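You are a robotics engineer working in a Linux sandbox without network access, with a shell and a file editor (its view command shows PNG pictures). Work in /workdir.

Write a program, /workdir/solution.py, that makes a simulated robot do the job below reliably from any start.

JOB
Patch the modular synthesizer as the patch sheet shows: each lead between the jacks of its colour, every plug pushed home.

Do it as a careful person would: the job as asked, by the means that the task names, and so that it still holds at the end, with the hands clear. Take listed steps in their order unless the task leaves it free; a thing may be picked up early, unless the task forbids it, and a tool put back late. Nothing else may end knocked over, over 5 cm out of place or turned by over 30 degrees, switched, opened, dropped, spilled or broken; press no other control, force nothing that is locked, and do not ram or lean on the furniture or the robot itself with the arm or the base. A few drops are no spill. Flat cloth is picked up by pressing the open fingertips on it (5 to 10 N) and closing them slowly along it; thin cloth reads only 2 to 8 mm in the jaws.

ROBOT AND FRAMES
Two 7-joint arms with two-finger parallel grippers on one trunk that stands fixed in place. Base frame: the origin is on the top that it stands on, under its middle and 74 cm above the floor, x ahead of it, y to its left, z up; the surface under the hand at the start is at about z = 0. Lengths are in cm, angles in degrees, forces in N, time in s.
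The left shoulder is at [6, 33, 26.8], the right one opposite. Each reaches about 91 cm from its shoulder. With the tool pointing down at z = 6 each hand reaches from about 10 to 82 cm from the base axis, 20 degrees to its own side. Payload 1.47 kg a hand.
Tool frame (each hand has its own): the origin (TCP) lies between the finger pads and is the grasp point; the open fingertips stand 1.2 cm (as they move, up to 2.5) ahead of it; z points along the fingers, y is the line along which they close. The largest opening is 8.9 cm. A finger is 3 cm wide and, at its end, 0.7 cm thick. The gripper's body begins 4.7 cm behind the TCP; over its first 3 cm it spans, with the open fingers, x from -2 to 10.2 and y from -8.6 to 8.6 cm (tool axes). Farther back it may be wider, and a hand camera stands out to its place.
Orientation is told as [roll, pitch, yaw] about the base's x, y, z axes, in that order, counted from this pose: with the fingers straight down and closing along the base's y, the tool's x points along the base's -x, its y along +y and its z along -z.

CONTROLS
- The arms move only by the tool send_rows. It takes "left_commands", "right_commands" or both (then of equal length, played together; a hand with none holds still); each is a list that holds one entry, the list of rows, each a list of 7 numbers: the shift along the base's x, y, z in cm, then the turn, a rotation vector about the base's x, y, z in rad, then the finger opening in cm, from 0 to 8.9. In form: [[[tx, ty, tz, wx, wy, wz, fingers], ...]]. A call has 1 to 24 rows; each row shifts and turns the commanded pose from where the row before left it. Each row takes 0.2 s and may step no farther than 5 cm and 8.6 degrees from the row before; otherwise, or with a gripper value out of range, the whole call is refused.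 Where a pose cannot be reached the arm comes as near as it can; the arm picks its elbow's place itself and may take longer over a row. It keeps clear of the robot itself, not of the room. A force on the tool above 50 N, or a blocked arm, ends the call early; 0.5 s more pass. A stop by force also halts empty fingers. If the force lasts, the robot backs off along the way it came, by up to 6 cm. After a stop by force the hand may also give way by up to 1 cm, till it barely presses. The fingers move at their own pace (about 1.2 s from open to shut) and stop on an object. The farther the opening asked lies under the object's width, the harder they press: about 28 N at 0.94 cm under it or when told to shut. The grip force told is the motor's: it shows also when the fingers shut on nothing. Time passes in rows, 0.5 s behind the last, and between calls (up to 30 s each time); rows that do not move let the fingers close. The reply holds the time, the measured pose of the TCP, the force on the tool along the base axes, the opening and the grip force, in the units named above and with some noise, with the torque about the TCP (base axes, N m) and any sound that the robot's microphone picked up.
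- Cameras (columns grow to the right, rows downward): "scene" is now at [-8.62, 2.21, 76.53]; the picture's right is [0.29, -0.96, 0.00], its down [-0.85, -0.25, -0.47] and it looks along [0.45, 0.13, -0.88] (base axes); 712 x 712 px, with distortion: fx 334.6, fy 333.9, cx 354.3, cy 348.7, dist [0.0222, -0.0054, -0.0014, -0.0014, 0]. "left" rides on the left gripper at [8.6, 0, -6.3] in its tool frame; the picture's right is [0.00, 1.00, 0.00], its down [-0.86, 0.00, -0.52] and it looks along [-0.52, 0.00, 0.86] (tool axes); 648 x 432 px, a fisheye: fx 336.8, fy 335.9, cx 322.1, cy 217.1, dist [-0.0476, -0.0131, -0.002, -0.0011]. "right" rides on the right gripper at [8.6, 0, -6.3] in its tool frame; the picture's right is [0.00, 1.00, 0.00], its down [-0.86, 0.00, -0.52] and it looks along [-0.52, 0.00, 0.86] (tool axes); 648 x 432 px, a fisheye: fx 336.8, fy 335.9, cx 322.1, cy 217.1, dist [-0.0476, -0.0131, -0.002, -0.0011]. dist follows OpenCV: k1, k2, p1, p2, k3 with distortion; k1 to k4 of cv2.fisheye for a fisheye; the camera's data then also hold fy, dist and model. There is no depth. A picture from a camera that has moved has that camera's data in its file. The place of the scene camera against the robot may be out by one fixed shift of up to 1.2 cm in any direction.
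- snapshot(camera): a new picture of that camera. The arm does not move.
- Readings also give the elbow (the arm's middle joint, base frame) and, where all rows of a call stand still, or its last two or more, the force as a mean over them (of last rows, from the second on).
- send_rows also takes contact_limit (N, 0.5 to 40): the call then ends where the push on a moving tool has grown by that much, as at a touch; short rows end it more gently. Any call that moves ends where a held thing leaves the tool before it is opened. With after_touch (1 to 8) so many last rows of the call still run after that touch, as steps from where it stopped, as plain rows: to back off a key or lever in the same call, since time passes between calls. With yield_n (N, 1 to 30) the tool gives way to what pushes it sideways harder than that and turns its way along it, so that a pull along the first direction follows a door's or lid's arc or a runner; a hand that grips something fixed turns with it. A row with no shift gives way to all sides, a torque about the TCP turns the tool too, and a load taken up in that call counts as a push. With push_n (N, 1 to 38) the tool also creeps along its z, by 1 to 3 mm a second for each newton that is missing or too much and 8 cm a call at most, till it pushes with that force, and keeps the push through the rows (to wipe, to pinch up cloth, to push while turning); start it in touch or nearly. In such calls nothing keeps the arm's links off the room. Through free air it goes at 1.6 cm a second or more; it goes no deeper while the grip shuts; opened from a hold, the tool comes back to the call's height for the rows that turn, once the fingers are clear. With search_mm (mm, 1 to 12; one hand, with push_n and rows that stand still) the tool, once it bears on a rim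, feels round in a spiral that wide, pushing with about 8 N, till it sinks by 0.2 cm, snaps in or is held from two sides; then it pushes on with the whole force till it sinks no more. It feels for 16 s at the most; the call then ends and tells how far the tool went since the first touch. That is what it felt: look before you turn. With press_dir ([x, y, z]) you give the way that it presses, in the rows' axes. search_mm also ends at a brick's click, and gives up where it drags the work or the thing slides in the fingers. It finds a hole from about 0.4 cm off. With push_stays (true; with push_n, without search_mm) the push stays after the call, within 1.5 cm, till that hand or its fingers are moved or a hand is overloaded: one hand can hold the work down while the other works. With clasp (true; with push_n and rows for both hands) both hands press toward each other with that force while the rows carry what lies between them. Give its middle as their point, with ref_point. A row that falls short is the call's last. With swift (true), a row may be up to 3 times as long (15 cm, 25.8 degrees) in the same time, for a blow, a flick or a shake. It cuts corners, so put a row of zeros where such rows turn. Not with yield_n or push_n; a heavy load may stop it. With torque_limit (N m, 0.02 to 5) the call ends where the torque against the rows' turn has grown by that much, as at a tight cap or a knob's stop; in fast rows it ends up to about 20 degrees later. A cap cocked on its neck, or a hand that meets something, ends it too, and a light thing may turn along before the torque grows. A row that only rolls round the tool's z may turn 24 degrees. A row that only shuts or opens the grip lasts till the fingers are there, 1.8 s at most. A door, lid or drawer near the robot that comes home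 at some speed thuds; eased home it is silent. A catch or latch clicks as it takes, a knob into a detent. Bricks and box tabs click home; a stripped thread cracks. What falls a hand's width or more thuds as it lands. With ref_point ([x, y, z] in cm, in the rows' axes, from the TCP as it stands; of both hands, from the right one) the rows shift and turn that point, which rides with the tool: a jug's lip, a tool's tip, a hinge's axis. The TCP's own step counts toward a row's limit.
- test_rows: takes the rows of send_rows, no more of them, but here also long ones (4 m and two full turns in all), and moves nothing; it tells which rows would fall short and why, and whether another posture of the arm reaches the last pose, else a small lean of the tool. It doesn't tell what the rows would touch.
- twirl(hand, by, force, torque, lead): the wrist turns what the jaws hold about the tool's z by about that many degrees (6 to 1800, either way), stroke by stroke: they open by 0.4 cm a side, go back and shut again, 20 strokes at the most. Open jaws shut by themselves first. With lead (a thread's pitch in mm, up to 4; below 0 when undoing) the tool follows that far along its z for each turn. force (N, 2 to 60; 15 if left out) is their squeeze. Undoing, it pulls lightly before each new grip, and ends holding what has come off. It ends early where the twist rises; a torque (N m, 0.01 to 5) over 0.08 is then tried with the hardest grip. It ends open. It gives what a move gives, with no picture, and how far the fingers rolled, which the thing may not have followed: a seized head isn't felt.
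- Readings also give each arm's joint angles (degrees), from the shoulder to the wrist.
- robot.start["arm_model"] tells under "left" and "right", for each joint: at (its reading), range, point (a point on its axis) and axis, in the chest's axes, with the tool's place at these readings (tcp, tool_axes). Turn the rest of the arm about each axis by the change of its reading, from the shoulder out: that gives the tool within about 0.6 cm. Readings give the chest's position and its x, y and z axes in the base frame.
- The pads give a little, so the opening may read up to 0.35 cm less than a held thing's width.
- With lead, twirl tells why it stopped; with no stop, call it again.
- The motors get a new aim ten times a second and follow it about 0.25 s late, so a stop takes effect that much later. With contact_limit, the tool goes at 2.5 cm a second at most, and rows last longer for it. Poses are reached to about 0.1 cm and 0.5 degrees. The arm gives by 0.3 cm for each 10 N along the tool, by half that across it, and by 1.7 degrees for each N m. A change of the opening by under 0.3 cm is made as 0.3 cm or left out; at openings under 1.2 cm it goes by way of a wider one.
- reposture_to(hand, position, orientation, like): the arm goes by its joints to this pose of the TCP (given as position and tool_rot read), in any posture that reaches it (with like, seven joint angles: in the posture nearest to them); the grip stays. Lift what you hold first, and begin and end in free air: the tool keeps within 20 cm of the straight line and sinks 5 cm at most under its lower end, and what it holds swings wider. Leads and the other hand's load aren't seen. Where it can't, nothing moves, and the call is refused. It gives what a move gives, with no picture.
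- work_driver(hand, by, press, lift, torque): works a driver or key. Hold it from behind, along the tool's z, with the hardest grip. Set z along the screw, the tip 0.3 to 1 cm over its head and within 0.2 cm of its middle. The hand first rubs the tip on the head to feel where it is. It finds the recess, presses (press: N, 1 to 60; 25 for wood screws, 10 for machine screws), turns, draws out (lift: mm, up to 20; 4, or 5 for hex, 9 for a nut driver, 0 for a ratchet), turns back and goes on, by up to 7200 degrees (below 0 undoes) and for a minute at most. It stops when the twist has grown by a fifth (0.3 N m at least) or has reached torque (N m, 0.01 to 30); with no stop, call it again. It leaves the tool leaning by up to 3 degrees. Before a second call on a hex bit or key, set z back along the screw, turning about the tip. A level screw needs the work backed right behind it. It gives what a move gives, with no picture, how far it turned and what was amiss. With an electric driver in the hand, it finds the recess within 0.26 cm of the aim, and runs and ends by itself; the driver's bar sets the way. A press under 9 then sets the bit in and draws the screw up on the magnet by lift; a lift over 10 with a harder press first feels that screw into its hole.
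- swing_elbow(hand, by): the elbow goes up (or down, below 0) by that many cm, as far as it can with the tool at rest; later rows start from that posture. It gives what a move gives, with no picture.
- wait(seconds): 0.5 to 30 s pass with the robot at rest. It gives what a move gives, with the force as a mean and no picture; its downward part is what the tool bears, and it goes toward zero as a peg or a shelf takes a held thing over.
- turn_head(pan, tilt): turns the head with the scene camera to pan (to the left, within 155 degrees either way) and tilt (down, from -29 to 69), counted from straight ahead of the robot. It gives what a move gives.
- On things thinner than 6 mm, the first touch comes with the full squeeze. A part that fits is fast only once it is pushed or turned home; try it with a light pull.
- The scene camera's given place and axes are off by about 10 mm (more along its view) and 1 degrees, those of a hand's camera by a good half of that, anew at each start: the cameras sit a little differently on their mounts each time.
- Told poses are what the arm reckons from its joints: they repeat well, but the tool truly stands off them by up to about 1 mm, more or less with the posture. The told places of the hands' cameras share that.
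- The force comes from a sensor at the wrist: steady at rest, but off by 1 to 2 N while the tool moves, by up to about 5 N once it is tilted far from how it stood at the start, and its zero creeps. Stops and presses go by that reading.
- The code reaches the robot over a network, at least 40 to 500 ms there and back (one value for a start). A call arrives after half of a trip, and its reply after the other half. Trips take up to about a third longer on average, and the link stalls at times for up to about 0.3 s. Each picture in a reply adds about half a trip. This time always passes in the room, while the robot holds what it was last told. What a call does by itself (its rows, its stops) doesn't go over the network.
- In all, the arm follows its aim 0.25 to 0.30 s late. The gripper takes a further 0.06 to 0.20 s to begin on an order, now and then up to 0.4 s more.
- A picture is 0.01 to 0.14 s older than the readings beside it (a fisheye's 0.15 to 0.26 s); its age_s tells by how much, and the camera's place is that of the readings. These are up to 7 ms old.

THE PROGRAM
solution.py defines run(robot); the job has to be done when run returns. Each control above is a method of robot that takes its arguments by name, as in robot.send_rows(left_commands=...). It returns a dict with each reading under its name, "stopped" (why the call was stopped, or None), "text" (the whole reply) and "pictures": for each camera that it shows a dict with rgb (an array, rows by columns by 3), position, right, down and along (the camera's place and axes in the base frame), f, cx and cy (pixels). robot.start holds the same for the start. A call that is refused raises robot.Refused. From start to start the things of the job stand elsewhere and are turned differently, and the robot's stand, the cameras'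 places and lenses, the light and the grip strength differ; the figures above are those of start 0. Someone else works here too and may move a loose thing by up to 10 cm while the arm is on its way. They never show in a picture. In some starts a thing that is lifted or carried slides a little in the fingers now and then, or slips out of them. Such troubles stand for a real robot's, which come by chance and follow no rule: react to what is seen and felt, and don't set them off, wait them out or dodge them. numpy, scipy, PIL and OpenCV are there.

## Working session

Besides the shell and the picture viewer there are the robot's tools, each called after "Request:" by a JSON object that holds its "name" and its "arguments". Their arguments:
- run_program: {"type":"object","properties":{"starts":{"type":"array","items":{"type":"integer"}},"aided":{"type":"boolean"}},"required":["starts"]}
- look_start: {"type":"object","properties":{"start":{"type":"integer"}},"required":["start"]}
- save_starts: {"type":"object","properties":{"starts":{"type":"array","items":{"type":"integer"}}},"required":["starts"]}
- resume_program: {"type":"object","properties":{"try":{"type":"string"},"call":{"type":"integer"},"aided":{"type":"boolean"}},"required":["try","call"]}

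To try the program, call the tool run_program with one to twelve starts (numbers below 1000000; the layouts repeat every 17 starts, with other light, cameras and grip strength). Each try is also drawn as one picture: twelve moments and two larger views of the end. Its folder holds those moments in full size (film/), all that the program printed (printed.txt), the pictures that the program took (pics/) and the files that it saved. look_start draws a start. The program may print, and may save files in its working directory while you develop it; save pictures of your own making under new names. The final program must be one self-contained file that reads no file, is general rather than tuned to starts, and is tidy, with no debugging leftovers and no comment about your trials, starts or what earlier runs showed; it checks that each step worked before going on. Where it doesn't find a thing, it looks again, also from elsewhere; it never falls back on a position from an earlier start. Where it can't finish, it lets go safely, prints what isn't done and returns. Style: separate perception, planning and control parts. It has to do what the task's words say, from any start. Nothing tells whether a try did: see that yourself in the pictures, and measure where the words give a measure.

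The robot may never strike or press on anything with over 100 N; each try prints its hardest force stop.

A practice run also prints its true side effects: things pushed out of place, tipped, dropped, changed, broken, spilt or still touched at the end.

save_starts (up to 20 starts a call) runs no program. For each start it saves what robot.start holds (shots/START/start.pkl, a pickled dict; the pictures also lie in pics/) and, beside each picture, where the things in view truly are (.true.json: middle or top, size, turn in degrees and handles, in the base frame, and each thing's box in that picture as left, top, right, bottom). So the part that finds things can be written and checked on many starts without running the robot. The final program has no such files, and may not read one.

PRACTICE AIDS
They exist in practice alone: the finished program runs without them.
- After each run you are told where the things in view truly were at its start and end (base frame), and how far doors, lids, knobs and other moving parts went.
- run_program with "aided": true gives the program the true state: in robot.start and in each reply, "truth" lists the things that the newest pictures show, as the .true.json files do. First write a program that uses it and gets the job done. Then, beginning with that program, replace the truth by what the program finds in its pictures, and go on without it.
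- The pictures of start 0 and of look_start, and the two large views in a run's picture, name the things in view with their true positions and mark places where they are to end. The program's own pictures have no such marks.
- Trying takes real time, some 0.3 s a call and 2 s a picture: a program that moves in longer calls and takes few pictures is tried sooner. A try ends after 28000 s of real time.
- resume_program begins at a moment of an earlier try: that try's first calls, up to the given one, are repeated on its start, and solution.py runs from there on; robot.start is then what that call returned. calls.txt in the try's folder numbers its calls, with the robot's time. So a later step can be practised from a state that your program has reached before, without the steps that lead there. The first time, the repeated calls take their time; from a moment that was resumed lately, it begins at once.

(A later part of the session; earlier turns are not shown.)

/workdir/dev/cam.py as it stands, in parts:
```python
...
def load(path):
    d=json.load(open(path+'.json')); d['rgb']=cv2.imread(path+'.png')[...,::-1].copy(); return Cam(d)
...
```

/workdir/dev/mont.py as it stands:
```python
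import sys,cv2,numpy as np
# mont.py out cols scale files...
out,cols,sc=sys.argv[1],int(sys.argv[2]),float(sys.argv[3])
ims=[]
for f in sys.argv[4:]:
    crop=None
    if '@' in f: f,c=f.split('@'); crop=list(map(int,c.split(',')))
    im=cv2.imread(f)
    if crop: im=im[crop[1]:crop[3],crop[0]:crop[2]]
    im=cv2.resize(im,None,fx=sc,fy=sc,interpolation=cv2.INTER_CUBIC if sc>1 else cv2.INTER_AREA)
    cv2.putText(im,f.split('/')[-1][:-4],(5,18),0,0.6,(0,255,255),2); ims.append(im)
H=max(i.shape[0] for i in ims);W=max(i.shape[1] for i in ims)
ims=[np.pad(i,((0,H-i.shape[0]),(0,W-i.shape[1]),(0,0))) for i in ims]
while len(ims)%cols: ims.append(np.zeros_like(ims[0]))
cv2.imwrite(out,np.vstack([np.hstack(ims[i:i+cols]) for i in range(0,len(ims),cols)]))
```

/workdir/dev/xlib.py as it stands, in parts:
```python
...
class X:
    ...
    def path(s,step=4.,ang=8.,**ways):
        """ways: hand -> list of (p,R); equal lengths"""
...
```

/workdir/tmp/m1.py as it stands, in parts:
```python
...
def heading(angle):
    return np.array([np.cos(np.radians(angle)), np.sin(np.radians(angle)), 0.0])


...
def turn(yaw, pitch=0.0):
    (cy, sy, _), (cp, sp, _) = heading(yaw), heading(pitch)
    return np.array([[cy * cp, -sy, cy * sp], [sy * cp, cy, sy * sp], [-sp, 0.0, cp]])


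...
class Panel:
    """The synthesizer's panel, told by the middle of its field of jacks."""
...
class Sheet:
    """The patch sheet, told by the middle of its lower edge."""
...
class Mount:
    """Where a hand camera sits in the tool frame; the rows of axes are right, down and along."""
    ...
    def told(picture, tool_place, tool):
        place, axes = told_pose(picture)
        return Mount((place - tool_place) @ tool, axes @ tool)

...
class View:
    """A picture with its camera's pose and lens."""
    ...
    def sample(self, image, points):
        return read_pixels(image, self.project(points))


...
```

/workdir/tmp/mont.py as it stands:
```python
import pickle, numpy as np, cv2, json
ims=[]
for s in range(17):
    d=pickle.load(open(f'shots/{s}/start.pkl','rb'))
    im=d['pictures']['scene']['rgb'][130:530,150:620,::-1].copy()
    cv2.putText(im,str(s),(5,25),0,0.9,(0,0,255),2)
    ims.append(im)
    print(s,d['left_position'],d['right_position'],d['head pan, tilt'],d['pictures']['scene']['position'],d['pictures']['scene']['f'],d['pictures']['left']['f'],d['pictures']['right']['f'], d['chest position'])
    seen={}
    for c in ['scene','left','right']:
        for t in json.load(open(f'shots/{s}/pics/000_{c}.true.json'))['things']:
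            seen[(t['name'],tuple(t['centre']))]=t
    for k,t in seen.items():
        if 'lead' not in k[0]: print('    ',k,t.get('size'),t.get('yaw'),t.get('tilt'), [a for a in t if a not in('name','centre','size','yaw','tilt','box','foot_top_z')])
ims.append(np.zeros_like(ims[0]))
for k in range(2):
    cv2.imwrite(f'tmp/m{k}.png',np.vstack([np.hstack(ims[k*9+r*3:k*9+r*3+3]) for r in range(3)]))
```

Request:
{"name": "run_program", "arguments": {"starts": [0,1,2,4,5,14], "aided": true}}

```text
start 0: the program crashed; ended at 5 s after 5 calls; force stops 0; side effects: none; picture: runs/013_start0/film.png
truly, at the start (base frame, cm): red patch lead middle [30.4, 55.4, 0.8]; red plug middle [20.7, 57.5, 1.1], turned -90.0 degrees; red plug middle [20.7, 53.5, 1.1], turned -90.0 degrees; yellow patch lead middle [30.4, 47.5, 0.8]; yellow plug middle [20.7, 49.5, 1.1], turned -90.0 degrees; yellow plug middle [20.7, 45.5, 1.1], turned -90.0 degrees; green patch lead middle [29.2, -3.7, 0.8]; green plug middle [19.4, -1.9, 1.1], turned -89.0 degrees; green plug middle [19.5, -5.9, 1.1], turned -89.0 degrees; blue patch lead middle [29.3, -11.7, 0.8]; blue plug middle [19.6, -9.9, 1.1], turned -89.0 degrees; blue plug middle [19.7, -13.9, 1.1], turned -89.0 degrees; purple patch lead middle [29.5, -19.6, 0.8]; purple plug middle [19.8, -17.9, 1.1], turned -89.0 degrees; purple plug middle [19.9, -21.9, 1.1], turned -89.0 degrees; teal t-shirt middle [32.3, 73.2, 4.8], its own corners (two of the hem, then the upper outer ends) [[33.1, 63.8, 0.7], [30.4, 74.2, 0.6], [45.2, 65.1, 1.6], [26.3, 66.3, 0.5]], the middle of its top edge [35.5, 84.2, 0.9], 12% lying open
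truly, at the end (base frame, cm): red patch lead middle [30.4, 55.4, 0.8]; red plug middle [20.7, 57.5, 1.1], turned -90.0 degrees; red plug middle [20.7, 53.5, 1.1], turned -90.0 degrees; yellow patch lead middle [30.4, 47.5, 0.8]; yellow plug middle [20.7, 49.5, 1.1], turned -90.0 degrees; yellow plug middle [20.7, 45.5, 1.1], turned -90.0 degrees; green patch lead middle [29.2, -3.7, 0.8]; green plug middle [19.4, -1.9, 1.1], turned -89.0 degrees; green plug middle [19.5, -5.9, 1.1], turned -89.0 degrees; blue patch lead middle [29.3, -11.7, 0.8]; blue plug middle [19.6, -9.9, 1.1], turned -89.0 degrees; blue plug middle [19.7, -13.9, 1.1], turned -89.0 degrees; purple patch lead middle [29.5, -19.6, 0.8]; purple plug middle [19.8, -17.9, 1.1], turned -89.0 degrees; purple plug middle [19.9, -21.9, 1.1], turned -89.0 degrees; teal t-shirt middle [32.3, 73.2, 4.8], its own corners (two of the hem, then the upper outer ends) [[33.1, 63.8, 0.7], [30.4, 74.2, 0.6], [45.2, 65.1, 1.6], [26.3, 66.3, 0.5]], the middle of its top edge [35.5, 84.2, 0.9], 12% lying open
left [-70.5 -14.6  -2.  125.8  -0.5  68.8 107.8] [-67.7  -9.6   0.   99.   -0.   90.6  67.3]
left 1.8 [ 22.   72.   40.  -44.8   0. ] [-63.4  -9.4  -3.8  98.9  -0.6  90.5  68. ]
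right [  47.1  -17.9  -10.   117.1   -3.1   80.6 -141.8] [  45.3   -7.3    0.    99.1   10.7   98.7 -134.1]
right 3.1 [30.  -1.9 38.   0.1 14.8] [  45.7   -7.3    0.    99.    10.4   98.8 -133.8]
cpu 1.4
Traceback (most recent call last):
  File "solution.py", line 586, in run
    try: _run(_R)
         ~~~~^^^^
  File "solution.py", line 542, in run
    s = T['modular synthesizer']; yaw = s['yaw'] + 90
        ~^^^^^^^^^^^^^^^^^^^^^^^
KeyError: 'modular synthesizer'

start 1: the program crashed; ended at 5 s after 5 calls; force stops 0; side effects: none; picture: runs/013_start1/film.png
truly, at the start (base frame, cm): red patch lead middle [26.5, 65.7, 0.8]; red plug middle [16.7, 67.4, 1.1], turned -88.0 degrees; red plug middle [16.8, 63.4, 1.1], turned -88.0 degrees; yellow patch lead middle [26.8, 57.8, 0.8]; yellow plug middle [17.0, 59.4, 1.1], turned -88.0 degrees; yellow plug middle [17.1, 55.4, 1.1], turned -88.0 degrees; green patch lead middle [24.5, 6.0, 0.8]; green plug middle [14.6, 7.5, 1.1], turned -87.0 degrees; green plug middle [14.8, 3.5, 1.1], turned -87.0 degrees; blue patch lead middle [24.8, -1.9, 0.8]; blue plug middle [15.0, -0.5, 1.1], turned -87.0 degrees; blue plug middle [15.3, -4.5, 1.1], turned -87.0 degrees; purple patch lead middle [25.3, -9.9, 0.8]; purple plug middle [15.5, -8.5, 1.1], turned -87.0 degrees; purple plug middle [15.7, -12.4, 1.1], turned -87.0 degrees; patch sheet middle [50.4, 27.6, 13.3], turned -96.0 degrees
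truly, at the end (base frame, cm): red patch lead middle [26.5, 65.7, 0.8]; red plug middle [16.7, 67.4, 1.1], turned -88.0 degrees; red plug middle [16.8, 63.4, 1.1], turned -88.0 degrees; yellow patch lead middle [26.8, 57.8, 0.8]; yellow plug middle [17.0, 59.4, 1.1], turned -88.0 degrees; yellow plug middle [17.1, 55.4, 1.1], turned -88.0 degrees; green patch lead middle [24.5, 6.0, 0.8]; green plug middle [14.6, 7.5, 1.1], turned -87.0 degrees; green plug middle [14.8, 3.5, 1.1], turned -87.0 degrees; blue patch lead middle [24.8, -1.9, 0.8]; blue plug middle [15.0, -0.5, 1.1], turned -87.0 degrees; blue plug middle [15.3, -4.5, 1.1], turned -87.0 degrees; purple patch lead middle [25.3, -9.9, 0.8]; purple plug middle [15.5, -8.5, 1.1], turned -87.0 degrees; purple plug middle [15.7, -12.4, 1.1], turned -87.0 degrees; teal t-shirt middle [27.3, 83.2, 4.8], its own corners (two of the hem, then the upper outer ends) [[28.1, 73.8, 0.7], [25.4, 84.2, 0.6], [40.2, 75.1, 1.6], [21.3, 76.3, 0.5]], the middle of its top edge [30.5, 94.2, 0.9], 12% lying open
left [-81.  -15.1  -2.9 113.6  -0.8  81.5  96.3] [-67.7  -9.6   0.   99.   -0.   90.6  67.3]
left 2.2 [ 21.9  72.   40.  -45.   -0.2] [-69.6  -9.4   1.5  98.7   0.4  90.7  66.9]
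right [  33.8   12.4    9.    94.    -2.    73.7 -136.6] [  45.3   -7.3    0.    99.1   10.7   98.7 -134.1]
right 3.8 [30.  -2.  38.   0.  14.9] [  44.6   -7.4    0.6   99.2   10.8   98.6 -134.1]
cpu 1.2
Traceback (most recent call last):
  File "solution.py", line 586, in run
    try: _run(_R)
         ~~~~^^^^
  File "solution.py", line 542, in run
    s = T['modular synthesizer']; yaw = s['yaw'] + 90
        ~^^^^^^^^^^^^^^^^^^^^^^^
KeyError: 'modular synthesizer'

start 2: the program crashed; ended at 7 s after 5 calls; force stops 0; side effects: none; picture: runs/013_start2/film.png
truly, at the start (base frame, cm): red patch lead middle [25.4, 65.5, 0.8]; red plug middle [15.6, 67.5, 1.1], turned -90.0 degrees; red plug middle [15.6, 63.5, 1.1], turned -90.0 degrees; yellow patch lead middle [25.4, 57.5, 0.8]; yellow plug middle [15.6, 59.5, 1.1], turned -90.0 degrees; yellow plug middle [15.6, 55.5, 1.1], turned -90.0 degrees; green patch lead middle [22.5, 6.6, 0.8]; green plug middle [12.7, 8.2, 1.1], turned -87.0 degrees; green plug middle [12.9, 4.2, 1.1], turned -87.0 degrees; blue patch lead middle [22.9, -1.4, 0.8]; blue plug middle [13.1, 0.2, 1.1], turned -87.0 degrees; blue plug middle [13.3, -3.8, 1.1], turned -87.0 degrees; purple patch lead middle [23.3, -9.3, 0.8]; purple plug middle [13.5, -7.8, 1.1], turned -87.0 degrees; purple plug middle [13.6, -11.8, 1.1], turned -87.0 degrees; teal t-shirt middle [27.2, 83.2, 4.8], its own corners (two of the hem, then the upper outer ends) [[28.1, 73.8, 0.7], [25.3, 84.2, 0.6], [40.2, 75.1, 1.6], [21.3, 76.3, 0.5]], the middle of its top edge [30.5, 94.2, 0.9], 12% lying open
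truly, at the end (base frame, cm): red patch lead middle [25.4, 65.5, 0.8]; red plug middle [15.6, 67.5, 1.1], turned -90.0 degrees; red plug middle [15.6, 63.5, 1.1], turned -90.0 degrees; yellow patch lead middle [25.4, 57.5, 0.8]; yellow plug middle [15.6, 59.5, 1.1], turned -90.0 degrees; yellow plug middle [15.6, 55.5, 1.1], turned -90.0 degrees; green patch lead middle [22.5, 6.6, 0.8]; green plug middle [12.7, 8.2, 1.1], turned -87.0 degrees; green plug middle [12.9, 4.2, 1.1], turned -87.0 degrees; blue patch lead middle [22.9, -1.4, 0.8]; blue plug middle [13.1, 0.2, 1.1], turned -87.0 degrees; blue plug middle [13.3, -3.8, 1.1], turned -87.0 degrees; purple patch lead middle [23.3, -9.3, 0.8]; purple plug middle [13.5, -7.8, 1.1], turned -87.0 degrees; purple plug middle [13.6, -11.8, 1.1], turned -87.0 degrees; teal t-shirt middle [27.2, 83.2, 4.8], its own corners (two of the hem, then the upper outer ends) [[28.1, 73.8, 0.7], [25.3, 84.2, 0.6], [40.2, 75.1, 1.6], [21.3, 76.3, 0.5]], the middle of its top edge [30.5, 94.2, 0.9], 12% lying open
left [-87.3 -15.3  -1.3 119.7  -0.4  75.5  91.5] [-67.7  -9.6   0.   99.    0.   90.6  67.3]
left 2.2 [ 21.9  72.   40.  -45.    0. ] [-66.5  -9.4  -1.2  98.7  -0.2  90.7  67.3]
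right [ 103.8  -33.   -83.5   99.7  -32.9   85.3 -155.4] [  45.3   -7.3    0.    99.1   10.7   98.7 -134.1]
right 4.8 [30.  -1.9 38.   0.3 14.9] [  45.2   -7.4    0.2   99.2   10.7   98.5 -134.3]
cpu 1.1
Traceback (most recent call last):
  File "solution.py", line 586, in run
    try: _run(_R)
         ~~~~^^^^
  File "solution.py", line 542, in run
    s = T['modular synthesizer']; yaw = s['yaw'] + 90
        ~^^^^^^^^^^^^^^^^^^^^^^^
KeyError: 'modular synthesizer'

start 4: the program crashed; ended at 4 s after 5 calls; force stops 0; side effects: none; picture: runs/013_start4/film.png
truly, at the start (base frame, cm): red patch lead middle [25.4, 55.5, 0.8]; red plug middle [15.7, 57.5, 1.1], turned -90.0 degrees; red plug middle [15.7, 53.5, 1.1], turned -90.0 degrees; yellow patch lead middle [25.4, 47.5, 0.8]; yellow plug middle [15.7, 49.5, 1.1], turned -90.0 degrees; yellow plug middle [15.7, 45.5, 1.1], turned -90.0 degrees; green patch lead middle [24.9, -3.3, 0.8]; green plug middle [15.1, -1.6, 1.1], turned -88.0 degrees; green plug middle [15.2, -5.6, 1.1], turned -88.0 degrees; blue patch lead middle [25.1, -11.3, 0.8]; blue plug middle [15.4, -9.6, 1.1], turned -88.0 degrees; blue plug middle [15.5, -13.6, 1.1], turned -88.0 degrees; purple patch lead middle [25.4, -19.3, 0.8]; purple plug middle [15.6, -17.6, 1.1], turned -88.0 degrees; purple plug middle [15.7, -21.6, 1.1], turned -88.0 degrees; teal t-shirt middle [27.3, 73.2, 4.8], its own corners (two of the hem, then the upper outer ends) [[28.1, 63.8, 0.7], [25.4, 74.2, 0.6], [40.2, 65.1, 1.6], [21.3, 66.3, 0.5]], the middle of its top edge [30.5, 84.2, 0.9], 12% lying open
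truly, at the end (base frame, cm): red patch lead middle [25.4, 55.5, 0.8]; red plug middle [15.7, 57.5, 1.1], turned -90.0 degrees; red plug middle [15.7, 53.5, 1.1], turned -90.0 degrees; yellow patch lead middle [25.4, 47.5, 0.8]; yellow plug middle [15.7, 49.5, 1.1], turned -90.0 degrees; yellow plug middle [15.7, 45.5, 1.1], turned -90.0 degrees; green patch lead middle [24.9, -3.3, 0.8]; green plug middle [15.1, -1.6, 1.1], turned -88.0 degrees; green plug middle [15.2, -5.6, 1.1], turned -88.0 degrees; blue patch lead middle [25.1, -11.3, 0.8]; blue plug middle [15.4, -9.6, 1.1], turned -88.0 degrees; blue plug middle [15.5, -13.6, 1.1], turned -88.0 degrees; purple patch lead middle [25.4, -19.3, 0.8]; purple plug middle [15.6, -17.6, 1.1], turned -88.0 degrees; purple plug middle [15.7, -21.6, 1.1], turned -88.0 degrees; teal t-shirt middle [27.3, 73.2, 4.8], its own corners (two of the hem, then the upper outer ends) [[28.1, 63.8, 0.7], [25.4, 74.2, 0.6], [40.2, 65.1, 1.6], [21.3, 66.3, 0.5]], the middle of its top edge [30.5, 84.2, 0.9], 12% lying open
left [-49.6 -16.4 -20.7 114.8  -5.8  80.6 111.5] [-67.7  -9.6   0.   99.   -0.   90.6  67.3]
left 1.8 [ 22.   72.   40.  -45.1   0.2] [-65.   -9.4  -2.3  98.7  -0.5  90.5  67.7]
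right [  43.9  -13.4   -5.2  112.7   -1.2   80.6 -141. ] [  45.3   -7.3    0.    99.1   10.7   98.7 -134.1]
right 3.0 [29.9 -2.  38.  -0.1 14.8] [  47.3   -7.3   -1.6   99.1   10.3   98.7 -133.6]
cpu 1.0
Traceback (most recent call last):
  File "solution.py", line 586, in run
    try: _run(_R)
         ~~~~^^^^
  File "solution.py", line 542, in run
    s = T['modular synthesizer']; yaw = s['yaw'] + 90
        ~^^^^^^^^^^^^^^^^^^^^^^^
KeyError: 'modular synthesizer'

start 5: the program crashed; ended at 6 s after 5 calls; force stops 0; side effects: none; picture: runs/013_start5/film.png
truly, at the start (base frame, cm): red patch lead middle [25.4, 60.5, 0.8]; red plug middle [15.7, 62.5, 1.1], turned -90.0 degrees; red plug middle [15.7, 58.5, 1.1], turned -90.0 degrees; yellow patch lead middle [25.4, 52.5, 0.8]; yellow plug middle [15.7, 54.5, 1.1], turned -90.0 degrees; yellow plug middle [15.7, 50.5, 1.1], turned -90.0 degrees; green patch lead middle [25.4, 1.5, 0.8]; green plug middle [15.7, 3.5, 1.1], turned -90.0 degrees; green plug middle [15.6, -0.5, 1.1], turned -90.0 degrees; blue patch lead middle [25.4, -6.5, 0.8]; blue plug middle [15.6, -4.5, 1.1], turned -90.0 degrees; blue plug middle [15.6, -8.5, 1.1], turned -90.0 degrees; purple patch lead middle [25.4, -14.5, 0.8]; purple plug middle [15.6, -12.5, 1.1], turned -90.0 degrees; purple plug middle [15.6, -16.5, 1.1], turned -90.0 degrees; teal t-shirt middle [27.3, 78.2, 4.8], its own corners (two of the hem, then the upper outer ends) [[28.1, 68.8, 0.7], [25.4, 79.2, 0.6], [40.2, 70.1, 1.6], [21.3, 71.3, 0.5]], the middle of its top edge [30.5, 89.2, 0.9], 12% lying open
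truly, at the end (base frame, cm): red patch lead middle [25.4, 60.5, 0.8]; red plug middle [15.7, 62.5, 1.1], turned -90.0 degrees; red plug middle [15.7, 58.5, 1.1], turned -90.0 degrees; yellow patch lead middle [25.4, 52.5, 0.8]; yellow plug middle [15.7, 54.5, 1.1], turned -90.0 degrees; yellow plug middle [15.7, 50.5, 1.1], turned -90.0 degrees; green patch lead middle [25.4, 1.5, 0.8]; green plug middle [15.7, 3.5, 1.1], turned -90.0 degrees; green plug middle [15.6, -0.5, 1.1], turned -90.0 degrees; blue patch lead middle [25.4, -6.5, 0.8]; blue plug middle [15.6, -4.5, 1.1], turned -90.0 degrees; blue plug middle [15.6, -8.5, 1.1], turned -90.0 degrees; purple patch lead middle [25.4, -14.5, 0.8]; purple plug middle [15.6, -12.5, 1.1], turned -90.0 degrees; purple plug middle [15.6, -16.5, 1.1], turned -90.0 degrees; teal t-shirt middle [27.3, 78.2, 4.8], its own corners (two of the hem, then the upper outer ends) [[28.1, 68.8, 0.7], [25.4, 79.2, 0.6], [40.2, 70.1, 1.6], [21.3, 71.3, 0.5]], the middle of its top edge [30.5, 89.2, 0.9], 12% lying open
left [-76.8 -15.3  -2.  119.4  -0.5  75.9 101.4] [-67.7  -9.6   0.   98.9   0.   90.6  67.3]
left 1.7 [ 22.   72.   40.  -45.1  -0.1] [-67.3  -9.4  -0.5  98.8   0.1  90.6  67.1]
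right [  80.4   -7.8  -35.9  113.6   -4.8   72.8 -133.8] [  45.3   -7.3    0.    99.1   10.7   98.8 -134.1]
right 3.4 [30.  -2.  38.   0.1 14.9] [  45.    -7.2    0.3   99.    10.6   98.8 -134.1]
cpu 1.0
Traceback (most recent call last):
  File "solution.py", line 586, in run
    try: _run(_R)
         ~~~~^^^^
  File "solution.py", line 542, in run
    s = T['modular synthesizer']; yaw = s['yaw'] + 90
        ~^^^^^^^^^^^^^^^^^^^^^^^
KeyError: 'modular synthesizer'

start 14: the program crashed; ended at 9 s after 5 calls; force stops 0; side effects: none; picture: runs/013_start14/film.png
truly, at the start (base frame, cm): red patch lead middle [30.4, 65.4, 0.8]; red plug middle [20.7, 67.5, 1.1], turned -90.0 degrees; red plug middle [20.7, 63.5, 1.1], turned -90.0 degrees; yellow patch lead middle [30.4, 57.5, 0.8]; yellow plug middle [20.7, 59.5, 1.1], turned -90.0 degrees; yellow plug middle [20.7, 55.5, 1.1], turned -90.0 degrees; green patch lead middle [30.4, 6.5, 0.8]; green plug middle [20.7, 8.5, 1.1], turned -90.0 degrees; green plug middle [20.7, 4.5, 1.1], turned -90.0 degrees; blue patch lead middle [30.4, -1.5, 0.8]; blue plug middle [20.6, 0.5, 1.1], turned -90.0 degrees; blue plug middle [20.6, -3.5, 1.1], turned -90.0 degrees; purple patch lead middle [30.4, -9.5, 0.8]; purple plug middle [20.6, -7.5, 1.1], turned -90.0 degrees; purple plug middle [20.6, -11.5, 1.1], turned -90.0 degrees; patch sheet middle [57.9, 24.1, 13.3], turned -89.0 degrees
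truly, at the end (base frame, cm): red patch lead middle [30.4, 65.4, 0.8]; red plug middle [20.7, 67.5, 1.1], turned -90.0 degrees; red plug middle [20.7, 63.5, 1.1], turned -90.0 degrees; yellow patch lead middle [30.4, 57.5, 0.8]; yellow plug middle [20.7, 59.5, 1.1], turned -90.0 degrees; yellow plug middle [20.7, 55.5, 1.1], turned -90.0 degrees; green patch lead middle [30.4, 6.5, 0.8]; green plug middle [20.7, 8.5, 1.1], turned -90.0 degrees; green plug middle [20.7, 4.5, 1.1], turned -90.0 degrees; blue patch lead middle [30.4, -1.5, 0.8]; blue plug middle [20.6, 0.5, 1.1], turned -90.0 degrees; blue plug middle [20.6, -3.5, 1.1], turned -90.0 degrees; purple patch lead middle [30.4, -9.5, 0.8]; purple plug middle [20.6, -7.5, 1.1], turned -90.0 degrees; purple plug middle [20.6, -11.5, 1.1], turned -90.0 degrees; wide lead tray middle [28.0, -1.5, 0.5], turned -90.0 degrees
left [  68.4  -44.2  -51.8  125.4  -33.3   86.2 -151.6] [-67.7  -9.6   0.   99.   -0.   90.6  67.3]
left 5.2 [ 22.   72.   40.  -44.9   0.1] [-61.9  -9.5  -5.   98.9  -1.   90.6  68.2]
right [  15.1   18.    26.2   80.    -7.9   83.8 -138.9] [  45.3   -7.4    0.    99.1   10.7   98.7 -134.1]
right 6.8 [30.  -2.  38.   0.1 14.9] [  44.6   -7.5    0.7   99.3   10.8   98.6 -134.2]
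cpu 1.2
Traceback (most recent call last):
  File "solution.py", line 586, in run
    try: _run(_R)
         ~~~~^^^^
  File "solution.py", line 542, in run
    s = T['modular synthesizer']; yaw = s['yaw'] + 90
        ~^^^^^^^^^^^^^^^^^^^^^^^
KeyError: 'modular synthesizer'
```

```bash
cd /workdir; ls runs
```

```text
002_start1
003_start3
004_start14
005_start3
006_start3
007_start3
009_start3
010_start3
011_start3
012_start3
013_start0
013_start1
013_start14
013_start2
013_start4
013_start5
```

```bash
cd /workdir; ls runs/013_start0/pics; python3 dev/mont.py tmp/a.png 3 0.8 $(for s in 0 2 14; do ls runs/013_start$s/pics/*_scene.png | tail -1 | sed 's/$/@32,100,680,532/'; done) $(for s in 0 2 14; do ls runs/013_start$s/pics/*_right.png | tail -1; done)  $(for s in 1 4 5; do ls runs/013_start$s/pics/*_right.png | tail -1; done)
```

```text
000_left.json
000_left.png
000_right.json
000_right.png
000_scene.json
000_scene.png
004_scene.json
004_scene.png
005_right.json
005_right.png
```

View /workdir/tmp/a.png

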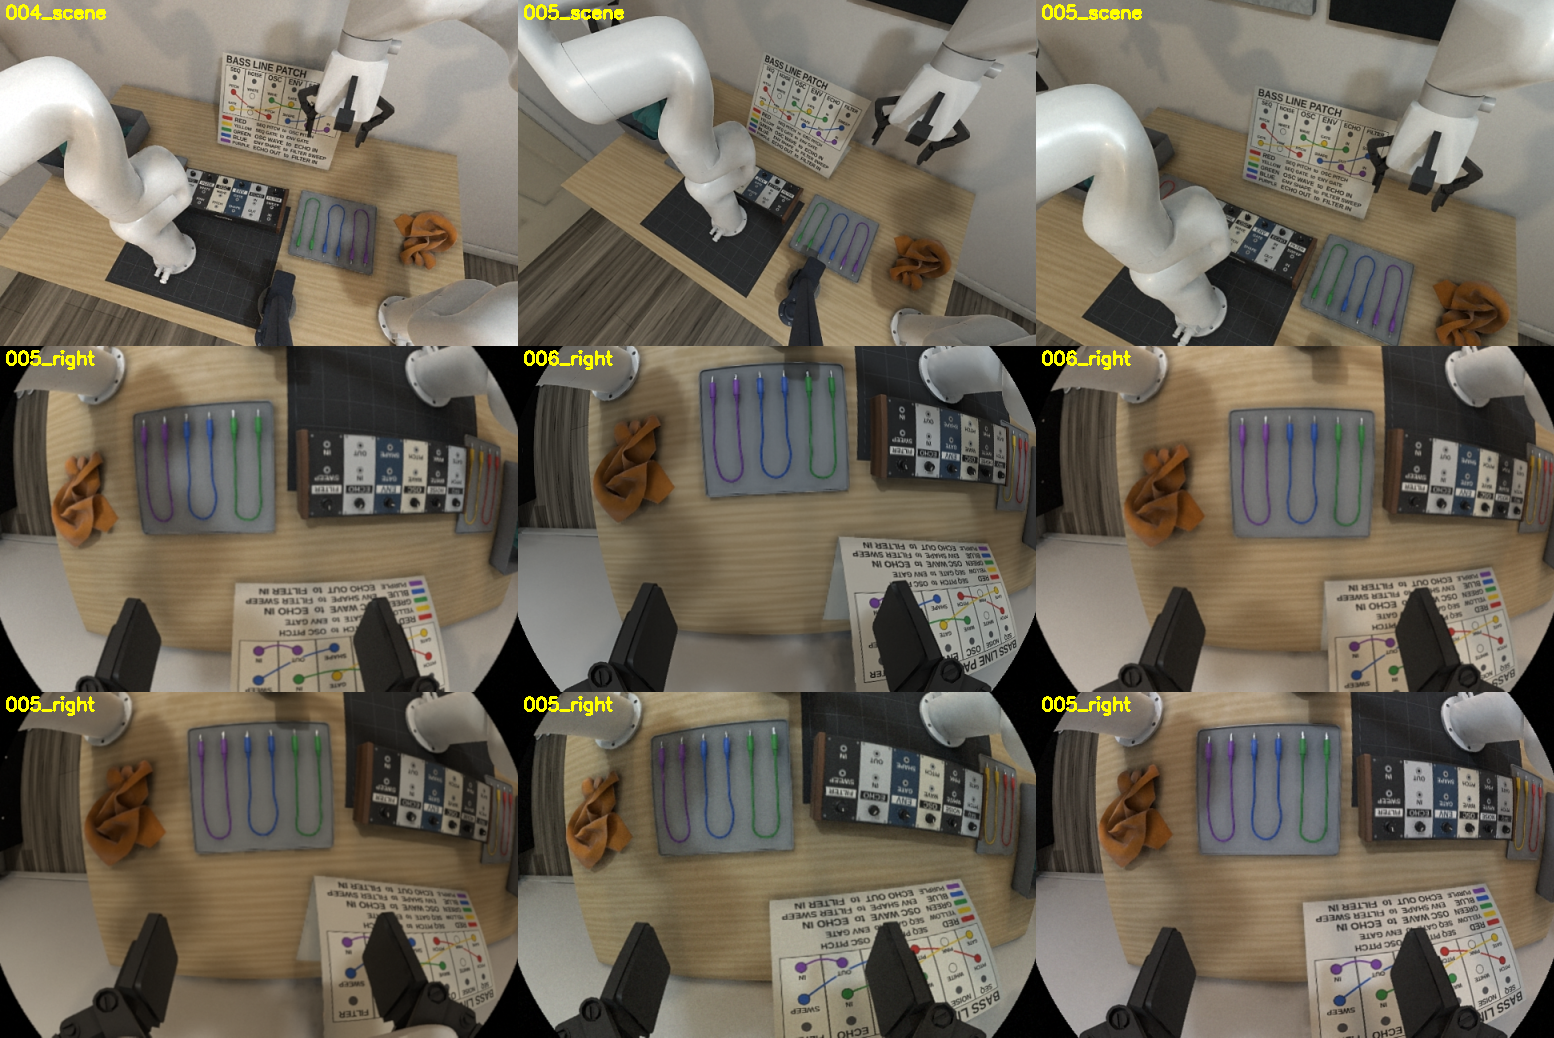

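```bash
cd /workdir; cat > dev/data.py <<'EOF'
import pickle, glob, cv2, numpy as np, importlib.util, sys, os
from scipy.spatial.transform import Rotation
def build(parts=('a_head','b_see','c_plan','d_ctrl','e_job')):
    src=''.join(open(f'/workdir/src/{p}.py').read() for p in parts if os.path.exists(f'/workdir/src/{p}.py'))
    open('/workdir/tmp/built.py','w').write(src)
    spec=importlib.util.spec_from_file_location('built','/workdir/tmp/built.py'); M=importlib.util.module_from_spec(spec); sys.modules['built']=M; spec.loader.exec_module(M); return M
def load_log(run):
    log=pickle.load(open(run+'/log.pkl','rb')); files=sorted(glob.glob(run+'/pics/*.png'),key=lambda f:int(f.split('/')[-1].split('_')[0]))
    q={c:[f for f in files if f.endswith(c+'.png')] for c in('left','right','scene')}
    for n,kw,d in log:
        for c,p in d.get('pictures',{}).items():
            p['file']=q[c].pop(0); p['rgb']=cv2.imread(p['file'])[...,::-1].copy()
    return log
def frame(r,h): return np.array(r[h+'_position'],float),Rotation.from_euler('xyz',r[h+'_tool_rot'],degrees=True).as_matrix()*[-1,1,-1]
def views(M,run):
    log=load_log(run); st=log[0][2]; now=st; out=[]
    mounts={h:M.Mount.told(st['pictures'][h],*frame(st,h)) for h in M.HANDS}
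    for n,kw,d in log[1:]:
        if 'left_position' in d: now=d
        if n=='snapshot':
            c=kw['camera']; p=d['pictures'][c]
            v=M.View(p,np.ones(3)) if c=='scene' else M.View(p,np.ones(3),mounts[c],frame(now,c))
            v.cam=c; v.file=p['file']; v.truth=d.get('truth'); v.now=now; v.pic=p; out.append(v)
    return out,mounts,log
def save(name,im): cv2.imwrite(name,np.clip(im,0,255).astype(np.uint8)[...,::-1] if im.ndim==3 else np.clip(im,0,255).astype(np.uint8))
EOF
cat > tmp/u3.py <<'EOF'
import sys; sys.path.insert(0,'dev')
from data import *
M=build()
d=pickle.load(open('runs/005_start3/00_right.pkl','rb')); v=M.View(d['pictures']['right'],np.ones(3))
P=M.Panel([27.15+0.85,13.18+13.86,5.3],-3.5)
b,l=np.mgrid[12:-7:-0.05,20:-20:-0.05]
a=v.sample(v.rgb,P.middle+np.stack([b,l,0*b],-1)@M.turn(P.yaw).T)
V,_,_=views(M,'runs/013_start14'); v=V[0]
S=M.Sheet(np.r_[57.9,24.1,0]-9.65*M.heading(1),1)
vv,u=np.mgrid[32:-2:-0.05,-23:23:0.05]
s=v.sample(v.rgb,S.foot+u[...,None]*S.right+vv[...,None]*S.up)
v=V[1]; s2=v.sample(v.rgb,S.foot+u[...,None]*S.right+vv[...,None]*S.up)
save('tmp/a.png',np.vstack([np.pad(a,((0,0),(0,1040),(0,0))),np.hstack([s,s2])]))
EOF
python3 tmp/u3.py
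```

```text
(no output)
```

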